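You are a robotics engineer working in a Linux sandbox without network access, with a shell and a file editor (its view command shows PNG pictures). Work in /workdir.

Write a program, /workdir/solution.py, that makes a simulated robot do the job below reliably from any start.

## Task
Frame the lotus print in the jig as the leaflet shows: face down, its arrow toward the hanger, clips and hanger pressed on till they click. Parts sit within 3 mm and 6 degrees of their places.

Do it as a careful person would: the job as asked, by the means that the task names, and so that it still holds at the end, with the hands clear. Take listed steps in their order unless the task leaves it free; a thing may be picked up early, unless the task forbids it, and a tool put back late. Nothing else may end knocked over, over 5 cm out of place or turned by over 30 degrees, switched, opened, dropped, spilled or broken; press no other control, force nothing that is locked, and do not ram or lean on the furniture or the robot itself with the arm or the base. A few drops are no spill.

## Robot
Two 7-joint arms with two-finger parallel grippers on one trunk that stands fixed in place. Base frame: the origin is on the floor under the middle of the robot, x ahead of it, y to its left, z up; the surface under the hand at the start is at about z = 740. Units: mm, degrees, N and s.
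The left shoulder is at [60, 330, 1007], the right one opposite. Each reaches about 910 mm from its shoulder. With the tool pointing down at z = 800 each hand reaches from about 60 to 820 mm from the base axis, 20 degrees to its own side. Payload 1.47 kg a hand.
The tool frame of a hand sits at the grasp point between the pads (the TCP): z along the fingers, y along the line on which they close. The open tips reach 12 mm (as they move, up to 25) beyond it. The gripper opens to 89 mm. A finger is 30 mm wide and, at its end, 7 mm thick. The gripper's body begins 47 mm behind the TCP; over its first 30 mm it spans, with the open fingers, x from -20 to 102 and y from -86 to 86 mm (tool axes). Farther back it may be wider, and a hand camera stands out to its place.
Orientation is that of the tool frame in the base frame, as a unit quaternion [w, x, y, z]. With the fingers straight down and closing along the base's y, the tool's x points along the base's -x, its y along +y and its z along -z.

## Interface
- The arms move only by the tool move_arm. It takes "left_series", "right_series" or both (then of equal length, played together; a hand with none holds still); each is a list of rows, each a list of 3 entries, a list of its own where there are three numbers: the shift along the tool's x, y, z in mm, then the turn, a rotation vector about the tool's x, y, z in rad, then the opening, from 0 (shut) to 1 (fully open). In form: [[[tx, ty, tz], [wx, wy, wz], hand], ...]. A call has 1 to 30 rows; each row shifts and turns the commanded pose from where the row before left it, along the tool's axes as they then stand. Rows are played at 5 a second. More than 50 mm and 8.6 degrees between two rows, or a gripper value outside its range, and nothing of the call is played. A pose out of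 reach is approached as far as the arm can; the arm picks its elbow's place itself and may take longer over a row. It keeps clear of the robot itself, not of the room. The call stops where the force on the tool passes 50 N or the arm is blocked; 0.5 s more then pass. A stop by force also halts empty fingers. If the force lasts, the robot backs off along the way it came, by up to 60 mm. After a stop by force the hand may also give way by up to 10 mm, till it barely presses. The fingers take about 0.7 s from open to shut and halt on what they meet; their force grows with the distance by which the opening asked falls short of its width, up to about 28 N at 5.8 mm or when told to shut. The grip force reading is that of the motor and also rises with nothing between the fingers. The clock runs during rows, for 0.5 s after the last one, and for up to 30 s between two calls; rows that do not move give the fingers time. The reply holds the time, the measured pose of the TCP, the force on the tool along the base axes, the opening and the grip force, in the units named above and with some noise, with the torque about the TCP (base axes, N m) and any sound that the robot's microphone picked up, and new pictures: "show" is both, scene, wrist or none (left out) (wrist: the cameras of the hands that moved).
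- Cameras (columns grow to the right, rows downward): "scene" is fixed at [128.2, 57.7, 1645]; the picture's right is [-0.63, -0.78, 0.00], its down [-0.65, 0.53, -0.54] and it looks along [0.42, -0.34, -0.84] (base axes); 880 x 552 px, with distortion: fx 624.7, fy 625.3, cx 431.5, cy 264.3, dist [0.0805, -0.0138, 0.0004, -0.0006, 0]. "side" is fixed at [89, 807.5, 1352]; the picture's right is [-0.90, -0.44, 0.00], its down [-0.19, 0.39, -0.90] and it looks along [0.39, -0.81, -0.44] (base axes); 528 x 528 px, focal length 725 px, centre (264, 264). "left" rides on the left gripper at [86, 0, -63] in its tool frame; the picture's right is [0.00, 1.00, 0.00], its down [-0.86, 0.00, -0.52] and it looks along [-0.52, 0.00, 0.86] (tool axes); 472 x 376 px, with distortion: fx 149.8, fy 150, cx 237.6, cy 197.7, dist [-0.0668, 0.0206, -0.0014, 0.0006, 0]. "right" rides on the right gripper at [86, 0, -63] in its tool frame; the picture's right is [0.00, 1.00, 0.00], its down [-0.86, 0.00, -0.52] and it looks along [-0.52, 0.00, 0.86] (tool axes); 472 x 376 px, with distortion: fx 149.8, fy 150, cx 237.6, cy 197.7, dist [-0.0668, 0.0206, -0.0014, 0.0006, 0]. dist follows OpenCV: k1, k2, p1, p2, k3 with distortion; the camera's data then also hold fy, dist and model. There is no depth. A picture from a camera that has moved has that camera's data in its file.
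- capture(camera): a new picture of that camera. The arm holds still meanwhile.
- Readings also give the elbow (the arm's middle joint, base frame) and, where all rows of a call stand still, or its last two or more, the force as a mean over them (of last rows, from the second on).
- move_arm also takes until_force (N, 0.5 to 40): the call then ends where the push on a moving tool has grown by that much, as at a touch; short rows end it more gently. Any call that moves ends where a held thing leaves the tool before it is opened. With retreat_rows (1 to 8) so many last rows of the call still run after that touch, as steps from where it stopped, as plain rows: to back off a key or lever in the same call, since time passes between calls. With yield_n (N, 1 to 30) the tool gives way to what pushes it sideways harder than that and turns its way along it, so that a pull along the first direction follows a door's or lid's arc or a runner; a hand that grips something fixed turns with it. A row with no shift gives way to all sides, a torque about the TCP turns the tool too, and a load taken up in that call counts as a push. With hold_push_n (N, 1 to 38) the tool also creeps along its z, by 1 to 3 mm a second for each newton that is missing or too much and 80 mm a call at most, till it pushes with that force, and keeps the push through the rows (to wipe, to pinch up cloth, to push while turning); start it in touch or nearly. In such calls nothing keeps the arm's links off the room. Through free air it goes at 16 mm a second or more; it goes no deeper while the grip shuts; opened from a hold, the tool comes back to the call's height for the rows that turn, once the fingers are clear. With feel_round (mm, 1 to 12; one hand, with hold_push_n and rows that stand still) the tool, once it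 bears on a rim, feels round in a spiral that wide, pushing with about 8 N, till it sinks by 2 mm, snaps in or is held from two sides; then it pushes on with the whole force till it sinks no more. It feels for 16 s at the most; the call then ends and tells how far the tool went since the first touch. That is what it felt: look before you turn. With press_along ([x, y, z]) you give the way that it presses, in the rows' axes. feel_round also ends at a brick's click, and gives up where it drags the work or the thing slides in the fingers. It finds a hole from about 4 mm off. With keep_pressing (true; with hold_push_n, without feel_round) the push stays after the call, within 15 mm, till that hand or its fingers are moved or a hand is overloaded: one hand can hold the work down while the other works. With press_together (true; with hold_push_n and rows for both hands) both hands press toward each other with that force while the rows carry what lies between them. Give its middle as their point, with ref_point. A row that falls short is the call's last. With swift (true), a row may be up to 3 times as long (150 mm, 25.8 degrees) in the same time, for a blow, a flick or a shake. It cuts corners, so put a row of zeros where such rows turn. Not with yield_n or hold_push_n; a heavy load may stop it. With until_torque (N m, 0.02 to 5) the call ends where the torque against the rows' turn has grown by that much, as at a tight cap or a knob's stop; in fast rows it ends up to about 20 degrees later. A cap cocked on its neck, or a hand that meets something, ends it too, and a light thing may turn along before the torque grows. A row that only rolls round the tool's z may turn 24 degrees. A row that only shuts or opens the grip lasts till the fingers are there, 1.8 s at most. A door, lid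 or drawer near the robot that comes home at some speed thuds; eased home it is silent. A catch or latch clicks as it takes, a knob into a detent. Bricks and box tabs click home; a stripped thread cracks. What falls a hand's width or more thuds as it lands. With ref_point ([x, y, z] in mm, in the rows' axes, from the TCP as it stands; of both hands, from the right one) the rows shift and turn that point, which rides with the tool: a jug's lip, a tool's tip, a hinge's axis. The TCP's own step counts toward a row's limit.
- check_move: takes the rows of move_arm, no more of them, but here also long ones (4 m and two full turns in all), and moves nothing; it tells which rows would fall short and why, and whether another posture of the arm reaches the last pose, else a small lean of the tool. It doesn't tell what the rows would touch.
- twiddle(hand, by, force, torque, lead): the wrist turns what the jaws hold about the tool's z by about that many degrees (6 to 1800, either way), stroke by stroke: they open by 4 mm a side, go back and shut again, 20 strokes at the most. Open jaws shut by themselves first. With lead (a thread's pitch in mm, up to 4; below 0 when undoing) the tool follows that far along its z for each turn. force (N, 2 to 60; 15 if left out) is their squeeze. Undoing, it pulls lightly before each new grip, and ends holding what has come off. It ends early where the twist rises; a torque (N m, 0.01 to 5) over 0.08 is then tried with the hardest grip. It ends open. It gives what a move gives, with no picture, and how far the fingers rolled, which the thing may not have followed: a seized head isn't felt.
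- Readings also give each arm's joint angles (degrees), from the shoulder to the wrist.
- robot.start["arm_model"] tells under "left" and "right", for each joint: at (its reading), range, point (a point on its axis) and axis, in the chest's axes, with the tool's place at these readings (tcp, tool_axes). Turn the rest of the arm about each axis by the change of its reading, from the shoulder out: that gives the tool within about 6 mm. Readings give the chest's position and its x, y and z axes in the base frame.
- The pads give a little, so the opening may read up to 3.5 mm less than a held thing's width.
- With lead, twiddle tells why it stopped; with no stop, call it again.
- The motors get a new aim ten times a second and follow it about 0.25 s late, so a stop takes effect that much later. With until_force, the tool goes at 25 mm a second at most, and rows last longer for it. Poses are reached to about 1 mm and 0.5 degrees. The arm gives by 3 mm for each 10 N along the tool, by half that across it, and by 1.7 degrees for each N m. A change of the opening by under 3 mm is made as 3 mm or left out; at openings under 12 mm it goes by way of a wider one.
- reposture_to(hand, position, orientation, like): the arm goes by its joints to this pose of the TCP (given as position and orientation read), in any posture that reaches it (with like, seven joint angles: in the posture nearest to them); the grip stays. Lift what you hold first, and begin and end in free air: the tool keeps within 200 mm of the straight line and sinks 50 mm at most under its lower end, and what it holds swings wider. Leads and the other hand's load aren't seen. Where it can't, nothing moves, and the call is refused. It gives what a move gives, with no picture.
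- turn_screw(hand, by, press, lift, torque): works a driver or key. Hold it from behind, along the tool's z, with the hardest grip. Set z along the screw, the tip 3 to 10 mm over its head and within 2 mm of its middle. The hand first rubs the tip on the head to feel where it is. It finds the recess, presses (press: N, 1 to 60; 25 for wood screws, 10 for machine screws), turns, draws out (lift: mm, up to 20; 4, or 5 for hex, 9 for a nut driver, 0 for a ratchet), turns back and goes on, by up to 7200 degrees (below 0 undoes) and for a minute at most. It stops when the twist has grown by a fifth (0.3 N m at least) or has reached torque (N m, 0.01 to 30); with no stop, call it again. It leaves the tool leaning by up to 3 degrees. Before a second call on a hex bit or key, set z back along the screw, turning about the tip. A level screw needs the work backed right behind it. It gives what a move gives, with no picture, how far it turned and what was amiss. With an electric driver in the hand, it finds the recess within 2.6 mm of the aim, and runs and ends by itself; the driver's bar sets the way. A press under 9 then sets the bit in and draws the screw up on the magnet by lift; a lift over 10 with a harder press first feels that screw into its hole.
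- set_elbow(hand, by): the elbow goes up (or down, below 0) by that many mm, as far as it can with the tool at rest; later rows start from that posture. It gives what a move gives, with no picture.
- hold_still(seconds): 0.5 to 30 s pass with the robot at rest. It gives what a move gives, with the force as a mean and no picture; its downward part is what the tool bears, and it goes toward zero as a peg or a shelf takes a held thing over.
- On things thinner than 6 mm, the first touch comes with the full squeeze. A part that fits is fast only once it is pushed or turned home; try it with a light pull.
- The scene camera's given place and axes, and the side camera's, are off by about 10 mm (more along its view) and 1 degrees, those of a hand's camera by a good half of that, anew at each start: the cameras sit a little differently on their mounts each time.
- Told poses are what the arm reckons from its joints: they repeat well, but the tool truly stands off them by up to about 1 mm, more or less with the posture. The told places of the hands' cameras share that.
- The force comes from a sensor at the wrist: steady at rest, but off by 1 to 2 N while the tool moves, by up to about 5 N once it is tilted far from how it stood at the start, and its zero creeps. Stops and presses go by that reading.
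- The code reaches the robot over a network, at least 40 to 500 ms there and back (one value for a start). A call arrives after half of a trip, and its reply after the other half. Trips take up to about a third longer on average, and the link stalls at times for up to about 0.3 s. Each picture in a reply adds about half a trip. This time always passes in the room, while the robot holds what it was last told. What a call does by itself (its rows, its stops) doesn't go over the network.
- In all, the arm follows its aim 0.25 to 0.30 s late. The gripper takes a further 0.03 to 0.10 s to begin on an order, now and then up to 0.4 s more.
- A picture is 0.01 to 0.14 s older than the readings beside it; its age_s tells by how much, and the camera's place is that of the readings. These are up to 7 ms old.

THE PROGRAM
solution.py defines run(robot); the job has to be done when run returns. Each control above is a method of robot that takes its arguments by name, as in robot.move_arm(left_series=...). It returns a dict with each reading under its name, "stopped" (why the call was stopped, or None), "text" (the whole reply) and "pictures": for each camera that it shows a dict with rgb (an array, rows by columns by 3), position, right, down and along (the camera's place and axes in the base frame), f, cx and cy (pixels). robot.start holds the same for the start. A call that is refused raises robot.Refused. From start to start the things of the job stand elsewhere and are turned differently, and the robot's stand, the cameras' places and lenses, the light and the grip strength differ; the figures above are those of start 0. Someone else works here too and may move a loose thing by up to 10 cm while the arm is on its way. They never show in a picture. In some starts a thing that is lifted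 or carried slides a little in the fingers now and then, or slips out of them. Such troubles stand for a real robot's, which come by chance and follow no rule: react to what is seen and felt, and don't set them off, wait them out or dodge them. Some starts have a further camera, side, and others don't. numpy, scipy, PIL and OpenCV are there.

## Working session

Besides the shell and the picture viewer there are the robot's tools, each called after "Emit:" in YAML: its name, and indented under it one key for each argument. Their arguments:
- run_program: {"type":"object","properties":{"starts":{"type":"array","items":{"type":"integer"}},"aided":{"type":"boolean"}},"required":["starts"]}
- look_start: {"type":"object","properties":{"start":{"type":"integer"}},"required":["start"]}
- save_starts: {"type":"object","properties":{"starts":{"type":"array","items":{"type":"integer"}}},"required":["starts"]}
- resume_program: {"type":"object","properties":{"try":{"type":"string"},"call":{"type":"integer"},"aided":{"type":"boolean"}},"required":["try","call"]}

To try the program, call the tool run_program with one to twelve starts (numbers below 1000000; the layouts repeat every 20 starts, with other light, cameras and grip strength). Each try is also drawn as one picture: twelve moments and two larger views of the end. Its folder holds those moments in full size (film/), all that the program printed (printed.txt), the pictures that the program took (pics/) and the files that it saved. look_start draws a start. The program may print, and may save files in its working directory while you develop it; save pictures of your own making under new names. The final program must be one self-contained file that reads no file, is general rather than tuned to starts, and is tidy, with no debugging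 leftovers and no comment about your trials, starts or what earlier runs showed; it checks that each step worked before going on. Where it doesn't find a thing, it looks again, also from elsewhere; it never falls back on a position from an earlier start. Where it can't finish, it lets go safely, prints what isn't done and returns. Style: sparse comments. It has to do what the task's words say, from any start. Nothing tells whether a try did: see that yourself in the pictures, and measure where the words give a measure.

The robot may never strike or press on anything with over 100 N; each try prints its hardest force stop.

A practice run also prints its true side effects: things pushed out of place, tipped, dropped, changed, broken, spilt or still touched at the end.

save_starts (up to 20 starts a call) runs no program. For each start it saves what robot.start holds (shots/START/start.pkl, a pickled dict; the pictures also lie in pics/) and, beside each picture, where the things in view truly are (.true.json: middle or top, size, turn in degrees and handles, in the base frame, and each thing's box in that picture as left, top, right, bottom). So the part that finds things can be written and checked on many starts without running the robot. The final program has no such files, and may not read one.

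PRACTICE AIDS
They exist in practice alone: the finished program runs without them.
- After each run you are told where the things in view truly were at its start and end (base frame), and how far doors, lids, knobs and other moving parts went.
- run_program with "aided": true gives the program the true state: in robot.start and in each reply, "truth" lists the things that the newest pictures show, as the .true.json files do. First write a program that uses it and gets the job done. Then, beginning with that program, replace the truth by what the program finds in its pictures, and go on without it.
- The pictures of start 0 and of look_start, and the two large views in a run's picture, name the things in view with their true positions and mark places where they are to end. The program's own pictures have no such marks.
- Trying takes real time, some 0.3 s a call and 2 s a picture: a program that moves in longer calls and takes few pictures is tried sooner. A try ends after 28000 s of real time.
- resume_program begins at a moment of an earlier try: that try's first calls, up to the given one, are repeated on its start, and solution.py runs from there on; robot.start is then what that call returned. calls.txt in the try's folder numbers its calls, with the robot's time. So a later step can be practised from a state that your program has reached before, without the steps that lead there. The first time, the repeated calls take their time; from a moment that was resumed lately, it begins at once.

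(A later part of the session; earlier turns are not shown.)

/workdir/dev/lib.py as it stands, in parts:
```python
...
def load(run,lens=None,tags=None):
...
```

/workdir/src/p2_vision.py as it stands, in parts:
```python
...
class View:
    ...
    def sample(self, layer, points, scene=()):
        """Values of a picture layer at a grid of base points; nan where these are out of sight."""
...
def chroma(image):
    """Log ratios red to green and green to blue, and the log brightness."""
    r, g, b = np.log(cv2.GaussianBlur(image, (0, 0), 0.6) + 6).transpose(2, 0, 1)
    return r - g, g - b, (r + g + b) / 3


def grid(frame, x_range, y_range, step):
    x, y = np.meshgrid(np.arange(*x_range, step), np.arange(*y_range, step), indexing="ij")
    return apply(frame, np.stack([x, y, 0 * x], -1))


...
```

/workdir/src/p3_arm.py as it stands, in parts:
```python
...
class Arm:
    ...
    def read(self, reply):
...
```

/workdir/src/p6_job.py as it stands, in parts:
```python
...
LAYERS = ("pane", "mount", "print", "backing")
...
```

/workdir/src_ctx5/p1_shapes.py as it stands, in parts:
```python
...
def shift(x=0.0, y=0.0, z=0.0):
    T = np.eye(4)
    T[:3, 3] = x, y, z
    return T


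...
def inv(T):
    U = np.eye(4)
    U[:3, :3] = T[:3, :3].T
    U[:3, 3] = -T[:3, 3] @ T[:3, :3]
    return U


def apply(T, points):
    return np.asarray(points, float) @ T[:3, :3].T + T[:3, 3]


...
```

View /tmp/a.png

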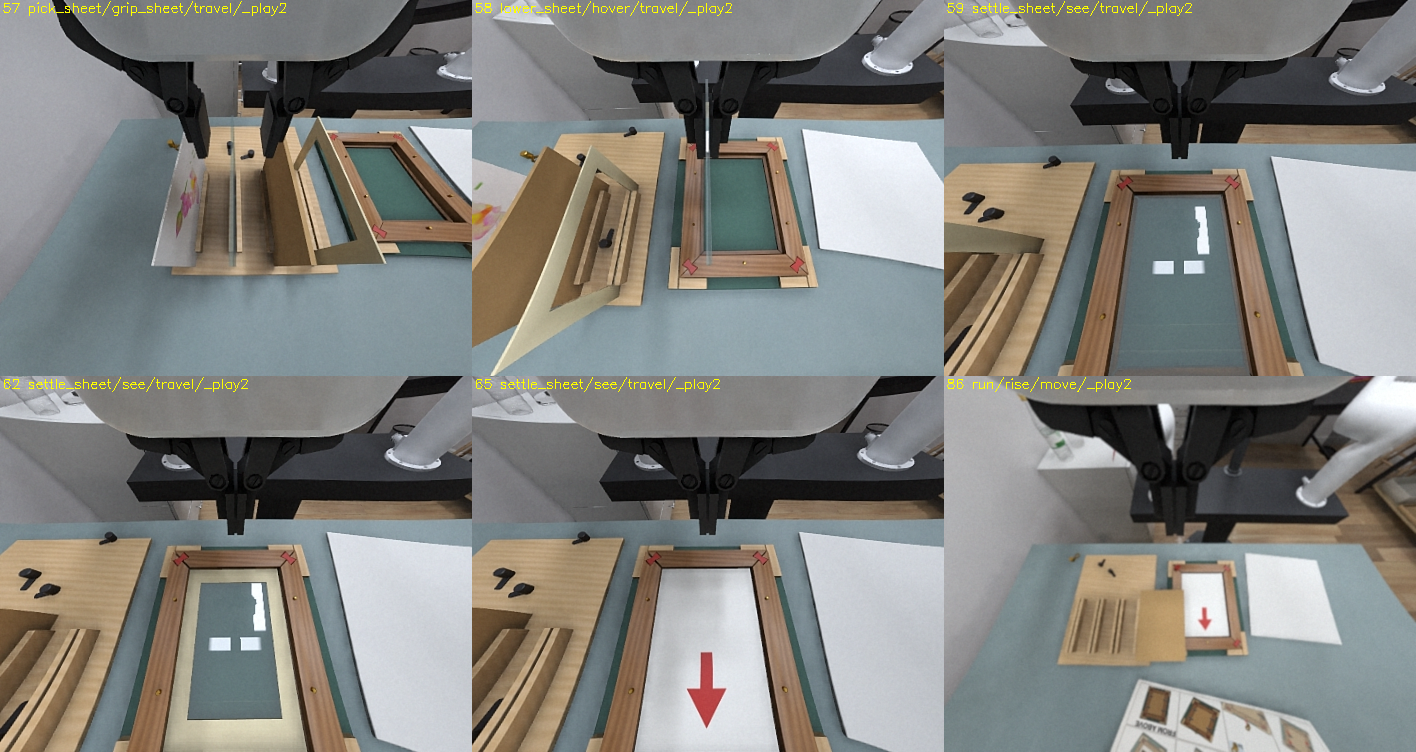

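```bash
cd /workdir; grep -h "sheet " runs/012_*/log.txt | sed 's/  */ /g' | cut -c1-120 | head -40; cd dev; cat > t53.py <<'E'
exec(open('lib.py').read())
for r in '012_start24','012_start50','012_start10','012_start4','012_start44','012_start30':
    V=[v for v in load(r) if 'settle_sheet' in v.tag]
    prev=None
    for v in V:
        jig=v.state['jig']; name=[n for n in LAYERS if n in v.state['seated']][-1]
        f=lambda x,y,z:np.nanmedian(v.sample(v.image,grid(jig@shift(z=z),x,y,1)),(0,1)).round()
        print(r,v.n,name,'border',f((-70,40),(50,58),8),'lip',f((-60,40),(60,63),5),'mid',f((-60,-20),(-30,30),5),'bar',f((-30,30),(68,88),16),'floor',f((-60,60),(98,108),0),'plate',np.nanmedian(v.sample(v.image,grid(v.state['rack'],(-140,-40),(100,120),2)),(0,1)).round())
E
python3 t53.py 2>&1 | grep -v Warn
```

```text
[c162 p65] sheet corner pane [-0.24 -0.43 0.3 ] [1. 0.6 0.1] [-0.08, 0.16, 0.0]
[c164 p65] sheet wall True [ 0.05 -0.81 2.32] [ 1.6 0.7 -0.4] [-0.1, 0.03, -0.01]
[c166 p65] sheet level True 0.05 [ 0.93 -0.89 1.88] [ 0.7 0.5 -0.4] [-0.07, 0.09, 0.0]
[c168 p65] sheet foot True [-1.38 3.99 2.38] [ 1.8 0.2 -0.9] [-0.02, 0.03, -0.04]
[c178 p66] sheet heights pane [0.34 0.31]
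[c187 p68] sheet corner mount [ 0.67 -0.19 0.73] [0.9 0.5 0.4] [-0.09, 0.13, 0.0]
[c189 p68] sheet wall True [-0.02 0.01 2.86] [ 1.3 0.4 -0.4] [-0.06, 0.0, 0.01]
[c191 p68] sheet level True 0.05 [ 0.17 -0.65 2.63] [0.7 0.3 0.2] [-0.09, 0.06, 0.01]
[c193 p68] sheet foot True [ 0.46 -0.95 2.35] [1. 1.1 0. ] [-0.01, 0.06, 0.02]
[c203 p69] sheet heights mount [-0.78 -0.62]
[c212 p71] sheet corner print [0.68 0.98 0.39] [0.5 0.3 0.6] [-0.05, 0.11, 0.01]
[c214 p71] sheet wall True [-0.63 -0.82 2.12] [0.9 0.3 0.1] [-0.05, 0.06, 0.01]
[c216 p71] sheet level True 0.06 [0.73 0.14 1.91] [0.3 0.2 0.5] [-0.03, 0.06, 0.03]
[c218 p71] sheet foot True [-1.04 6.21 3.66] [ 1.1 -0.2 -0.2] [0.03, 0.06, -0.02]
[c228 p72] sheet heights print [-0.81 -0.95]
[c237 p74] sheet corner backing [0.66 0.36 0.7 ] [1.1 0.1 0.3] [-0.04, 0.2, 0.02]
[c239 p74] sheet wall True [-0.26 -0.6 1.7 ] [ 1.2 0.2 -0.6] [-0.02, 0.06, 0.01]
[c241 p74] sheet level True -0.17 [1.95 0.99 3.12] [0.6 0.2 0.1] [0.0, 0.1, 0.02]
[c243 p74] sheet foot True [-0.61 1.11 2.75] [1.2 0. 0.1] [0.02, 0.05, -0.04]
[c253 p75] sheet heights backing [-0.58 -0.52]
[c160 p59] sheet corner pane [ 1.43 1.74 -0.9 ] [0.5 0. 0.1] [-0.01, 0.07, 0.0]
[c162 p59] sheet wall True [ 0.92 -0.26 0.86] [ 1.5 0. -0.5] [0.02, -0.09, 0.0]
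[c164 p59] sheet level True -0.08 [ 0.12 -0.27 1.47] [-0.4 -0.2 0.9] [0.03, -0.08, -0.01]
[c166 p59] sheet foot True [0.36 4.44 1.01] [-0.2 -0.3 0.1] [-0.04, -0.1, -0.01]
[c176 p60] sheet heights pane [0.29 0.39]
[c185 p62] sheet corner mount [-0.85 0.46 0.61] [ 0. -0.3 0.3] [0.04, 0.05, 0.01]
[c187 p62] sheet wall True [ 0.12 -0.6 2.46] [ 1. -0.2 -0.1] [0.05, -0.09, 0.0]
[c189 p62] sheet level True -0.42 [ 0.55 -0.08 3.58] [-1. -0.5 2.1] [0.08, -0.15, 0.0]
[c191 p62] sheet foot True [0.15 0.14 2.64] [-0.2 0.5 0.4] [0.01, -0.04, 0.04]
[c201 p63] sheet heights mount [-0.7 -0.5]
[c210 p65] sheet corner print [ 0.44 -1.32 -0.26] [ 0.1 -0.2 0.8] [0.04, 0.02, 0.01]
[c212 p65] sheet wall True [-0.37 -0.14 1.46] [ 1. -0.4 -0.4] [0.03, -0.13, 0.01]
[c214 p65] sheet level True 0.03 [-0.24 0.43 2.18] [-0.6 -0.4 2.2] [0.06, -0.17, 0.01]
[c216 p65] sheet foot True [-0.62 -0.26 1.48] [-0.1 0.4 0.2] [0.0, -0.1, 0.07]
[c226 p66] sheet heights print [-0.73 -0.42]
[c235 p68] sheet corner backing [ 0.33 -1.14 0.11] [ 0.3 -0.6 0.5] [0.05, 0.06, 0.02]
[c237 p68] sheet wall True [-0.17 -0.61 1.97] [ 0.8 -0.5 -0.7] [0.04, -0.05, 0.02]
[c239 p68] sheet level True -0.08 [0.69 0.2 2.51] [-0.3 -0.7 0.4] [0.06, -0.13, 0.0]
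[c241 p68] sheet foot True [ 1.07 -0.07 2.75] [0.1 0.4 0.3] [0.04, -0.09, 0.06]
[c251 p69] sheet heights backing [-0.4 -0.3]
012_start24 59 pane border [104. 123. 125.] lip [119. 120. 116.] mid [104. 125. 127.] bar [175. 145. 121.] floor [ 83. 103.  96.] plate [186. 163. 124.]
012_start24 62 mount border [225. 222. 189.] lip [209. 206. 177.] mid [107. 129. 130.] bar [181. 151. 125.] floor [ 95. 109. 100.] plate [191. 168. 128.]
012_start24 65 print border [241. 249. 249.] lip [231. 239. 238.] mid [213. 219. 218.] bar [171. 143. 119.] floor [ 82. 102.  94.] plate [181. 158. 121.]
012_start24 68 backing border [187. 159. 112.] lip [188. 159. 112.] mid [157. 131.  91.] bar [170. 141. 118.] floor [ 79. 101.  93.] plate [180. 158. 120.]
012_start50 77 pane border [ 84.  99. 100.] lip [96. 93. 89.] mid [ 84. 101. 102.] bar [142. 119.  99.] floor [62. 85. 78.] plate [155. 137. 106.]
012_start50 80 mount border [186. 185. 159.] lip [169. 167. 145.] mid [ 90. 110. 111.] bar [152. 128. 107.] floor [79. 92. 85.] plate [167. 148. 114.]
012_start50 83 print border [219. 229. 231.] lip [210. 219. 220.] mid [198. 206. 206.] bar [161. 136. 113.] floor [77. 97. 90.] plate [176. 156. 120.]
012_start10 65 pane border [105. 123. 125.] lip [119. 119. 115.] mid [103. 125. 126.] bar [174. 147. 123.] floor [ 76. 105.  98.] plate [182. 161. 123.]
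012_start10 68 mount border [190. 190. 162.] lip [172. 171. 147.] mid [ 92. 111. 112.] bar [155. 131. 109.] floor [68. 93. 87.] plate [163. 143. 109.]
012_start10 71 print border [223. 235. 236.] lip [213. 224. 225.] mid [203. 212. 211.] bar [163. 138. 114.] floor [71. 98. 91.] plate [171. 151. 115.]
012_start10 74 backing border [184. 158. 111.] lip [184. 158. 112.] mid [156. 133.  92.] bar [167. 141. 117.] floor [ 72. 100.  93.] plate [175. 155. 118.]
012_start4 59 pane border [102. 122. 123.] lip [116. 118. 114.] mid [102. 123. 125.] bar [171. 144. 120.] floor [108. 111.  98.] plate [179. 158. 122.]
012_start4 62 mount border [201. 201. 172.] lip [186. 185. 159.] mid [ 97. 118. 119.] bar [164. 138. 115.] floor [104. 106.  93.] plate [171. 151. 116.]
012_start4 65 print border [216. 225. 225.] lip [208. 217. 217.] mid [189. 196. 196.] bar [154. 129. 107.] floor [106. 104.  88.] plate [160. 141. 108.]
012_start4 68 backing border [188. 161. 115.] lip [188. 161. 115.] mid [158. 135.  94.] bar [170. 143. 119.] floor [115. 113.  97.] plate [176. 156. 120.]
012_start44 83 pane border [108. 128. 130.] lip [123. 124. 121.] mid [104. 125. 127.] bar [182. 154. 129.] floor [ 88. 110. 102.] plate [179. 158. 122.]
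012_start44 86 mount border [206. 206. 177.] lip [189. 188. 163.] mid [ 97. 117. 118.] bar [170. 144. 121.] floor [ 83. 102.  95.] plate [167. 147. 113.]
012_start44 89 print border [236. 248. 251.] lip [229. 239. 242.] mid [206. 214. 214.] bar [174. 147. 122.] floor [ 91. 105.  97.] plate [170. 150. 115.]
012_start44 92 backing border [192. 164. 116.] lip [192. 165. 117.] mid [157. 132.  91.] bar [176. 149. 125.] floor [ 86. 106.  99.] plate [173. 153. 117.]
012_start30 103 pane border [108. 126. 127.] lip [123. 117. 110.] mid [105. 127. 128.] bar [179. 151. 126.] floor [ 78. 107. 100.] plate [190. 168. 130.]
```

```bash
cd /workdir/dev; cat > t53.py <<'E'
exec(open('lib.py').read())
for r,n in ('012_start24',65),('012_start50',83),('012_start4',65):
    v=load(r)[n]; jig=v.state['jig']
    g=grid(jig@shift(z=10),(-88,88),(-60,60),1); a=v.sample(chroma(v.image)[0],g); b=v.sample(chroma(v.image)[1],g)
    m=a>0.5; L=apply(inv(jig),g)[m]; print(L.min(0),L.max(0),np.median(a[m]),np.median(b[m]),[(x,int((abs(L[:,0]-x)<.5).sum())) for x in range(10,80,5)])
v=load('012_start24')[57]; a,b,l=chroma(v.image); m=(a>0.4); m[:, :250]=0; m[:,320:]=0; print(np.percentile(a[m],(10,50,90)),np.percentile(b[m],(10,50,90)))
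E
python3 t53.py 2>&1 | grep -v Warn; grep -n -i "jig\|rack" ../v/all_truth.txt | head -8 | cut -c1-200
```

```text
[ 14. -20.  10.] [72. 17. 10.] 0.9011818 -0.005537953 [(10, 0), (15, 12), (20, 12), (25, 12), (30, 12), (35, 12), (40, 12), (45, 14), (50, 32), (55, 26), (60, 18), (65, 12), (70, 4), (75, 0)]
[ 14. -21.  10.] [70. 15. 10.] 0.8944875 0.00905912 [(10, 0), (15, 11), (20, 11), (25, 11), (30, 11), (35, 11), (40, 11), (45, 13), (50, 33), (55, 25), (60, 18), (65, 11), (70, 4), (75, 0)]
[ 14. -19.  10.] [71. 16. 10.] 0.89989394 0.0016174449 [(10, 0), (15, 10), (20, 10), (25, 10), (30, 10), (35, 12), (40, 12), (45, 13), (50, 32), (55, 26), (60, 18), (65, 11), (70, 4), (75, 0)]
[0.42 0.48 0.57] [-0.29 -0.24 -0.17]
8:    green framing jig [558.0, -240.0, 750.0] [223.0, 274.0, 20.0] -90.0 0 [740.0, 760.0] 
25:    green framing jig [508.0, -290.0, 750.0] [223.0, 274.0, 20.0] -90.0 0 [740.0, 760.0] 
42:    green framing jig [608.0, -290.0, 750.0] [223.0, 274.0, 20.0] -90.0 0 [740.0, 760.0] 
59:    green framing jig [558.0, -190.0, 750.0] [223.0, 274.0, 20.0] -90.0 0 [740.0, 760.0] 
76:    green framing jig [508.0, -190.0, 750.0] [223.0, 274.0, 20.0] -90.0 0 [740.0, 760.0] 
93:    green framing jig [558.0, -240.0, 750.0] [223.0, 274.0, 20.0] -90.0 0 [740.0, 760.0] 
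110:    green framing jig [558.0, -190.0, 750.0] [223.0, 274.0, 20.0] -90.0 0 [740.0, 760.0] 
127:    green framing jig [508.0, -190.0, 750.0] [223.0, 274.0, 20.0] -90.0 0 [740.0, 760.0] 
```

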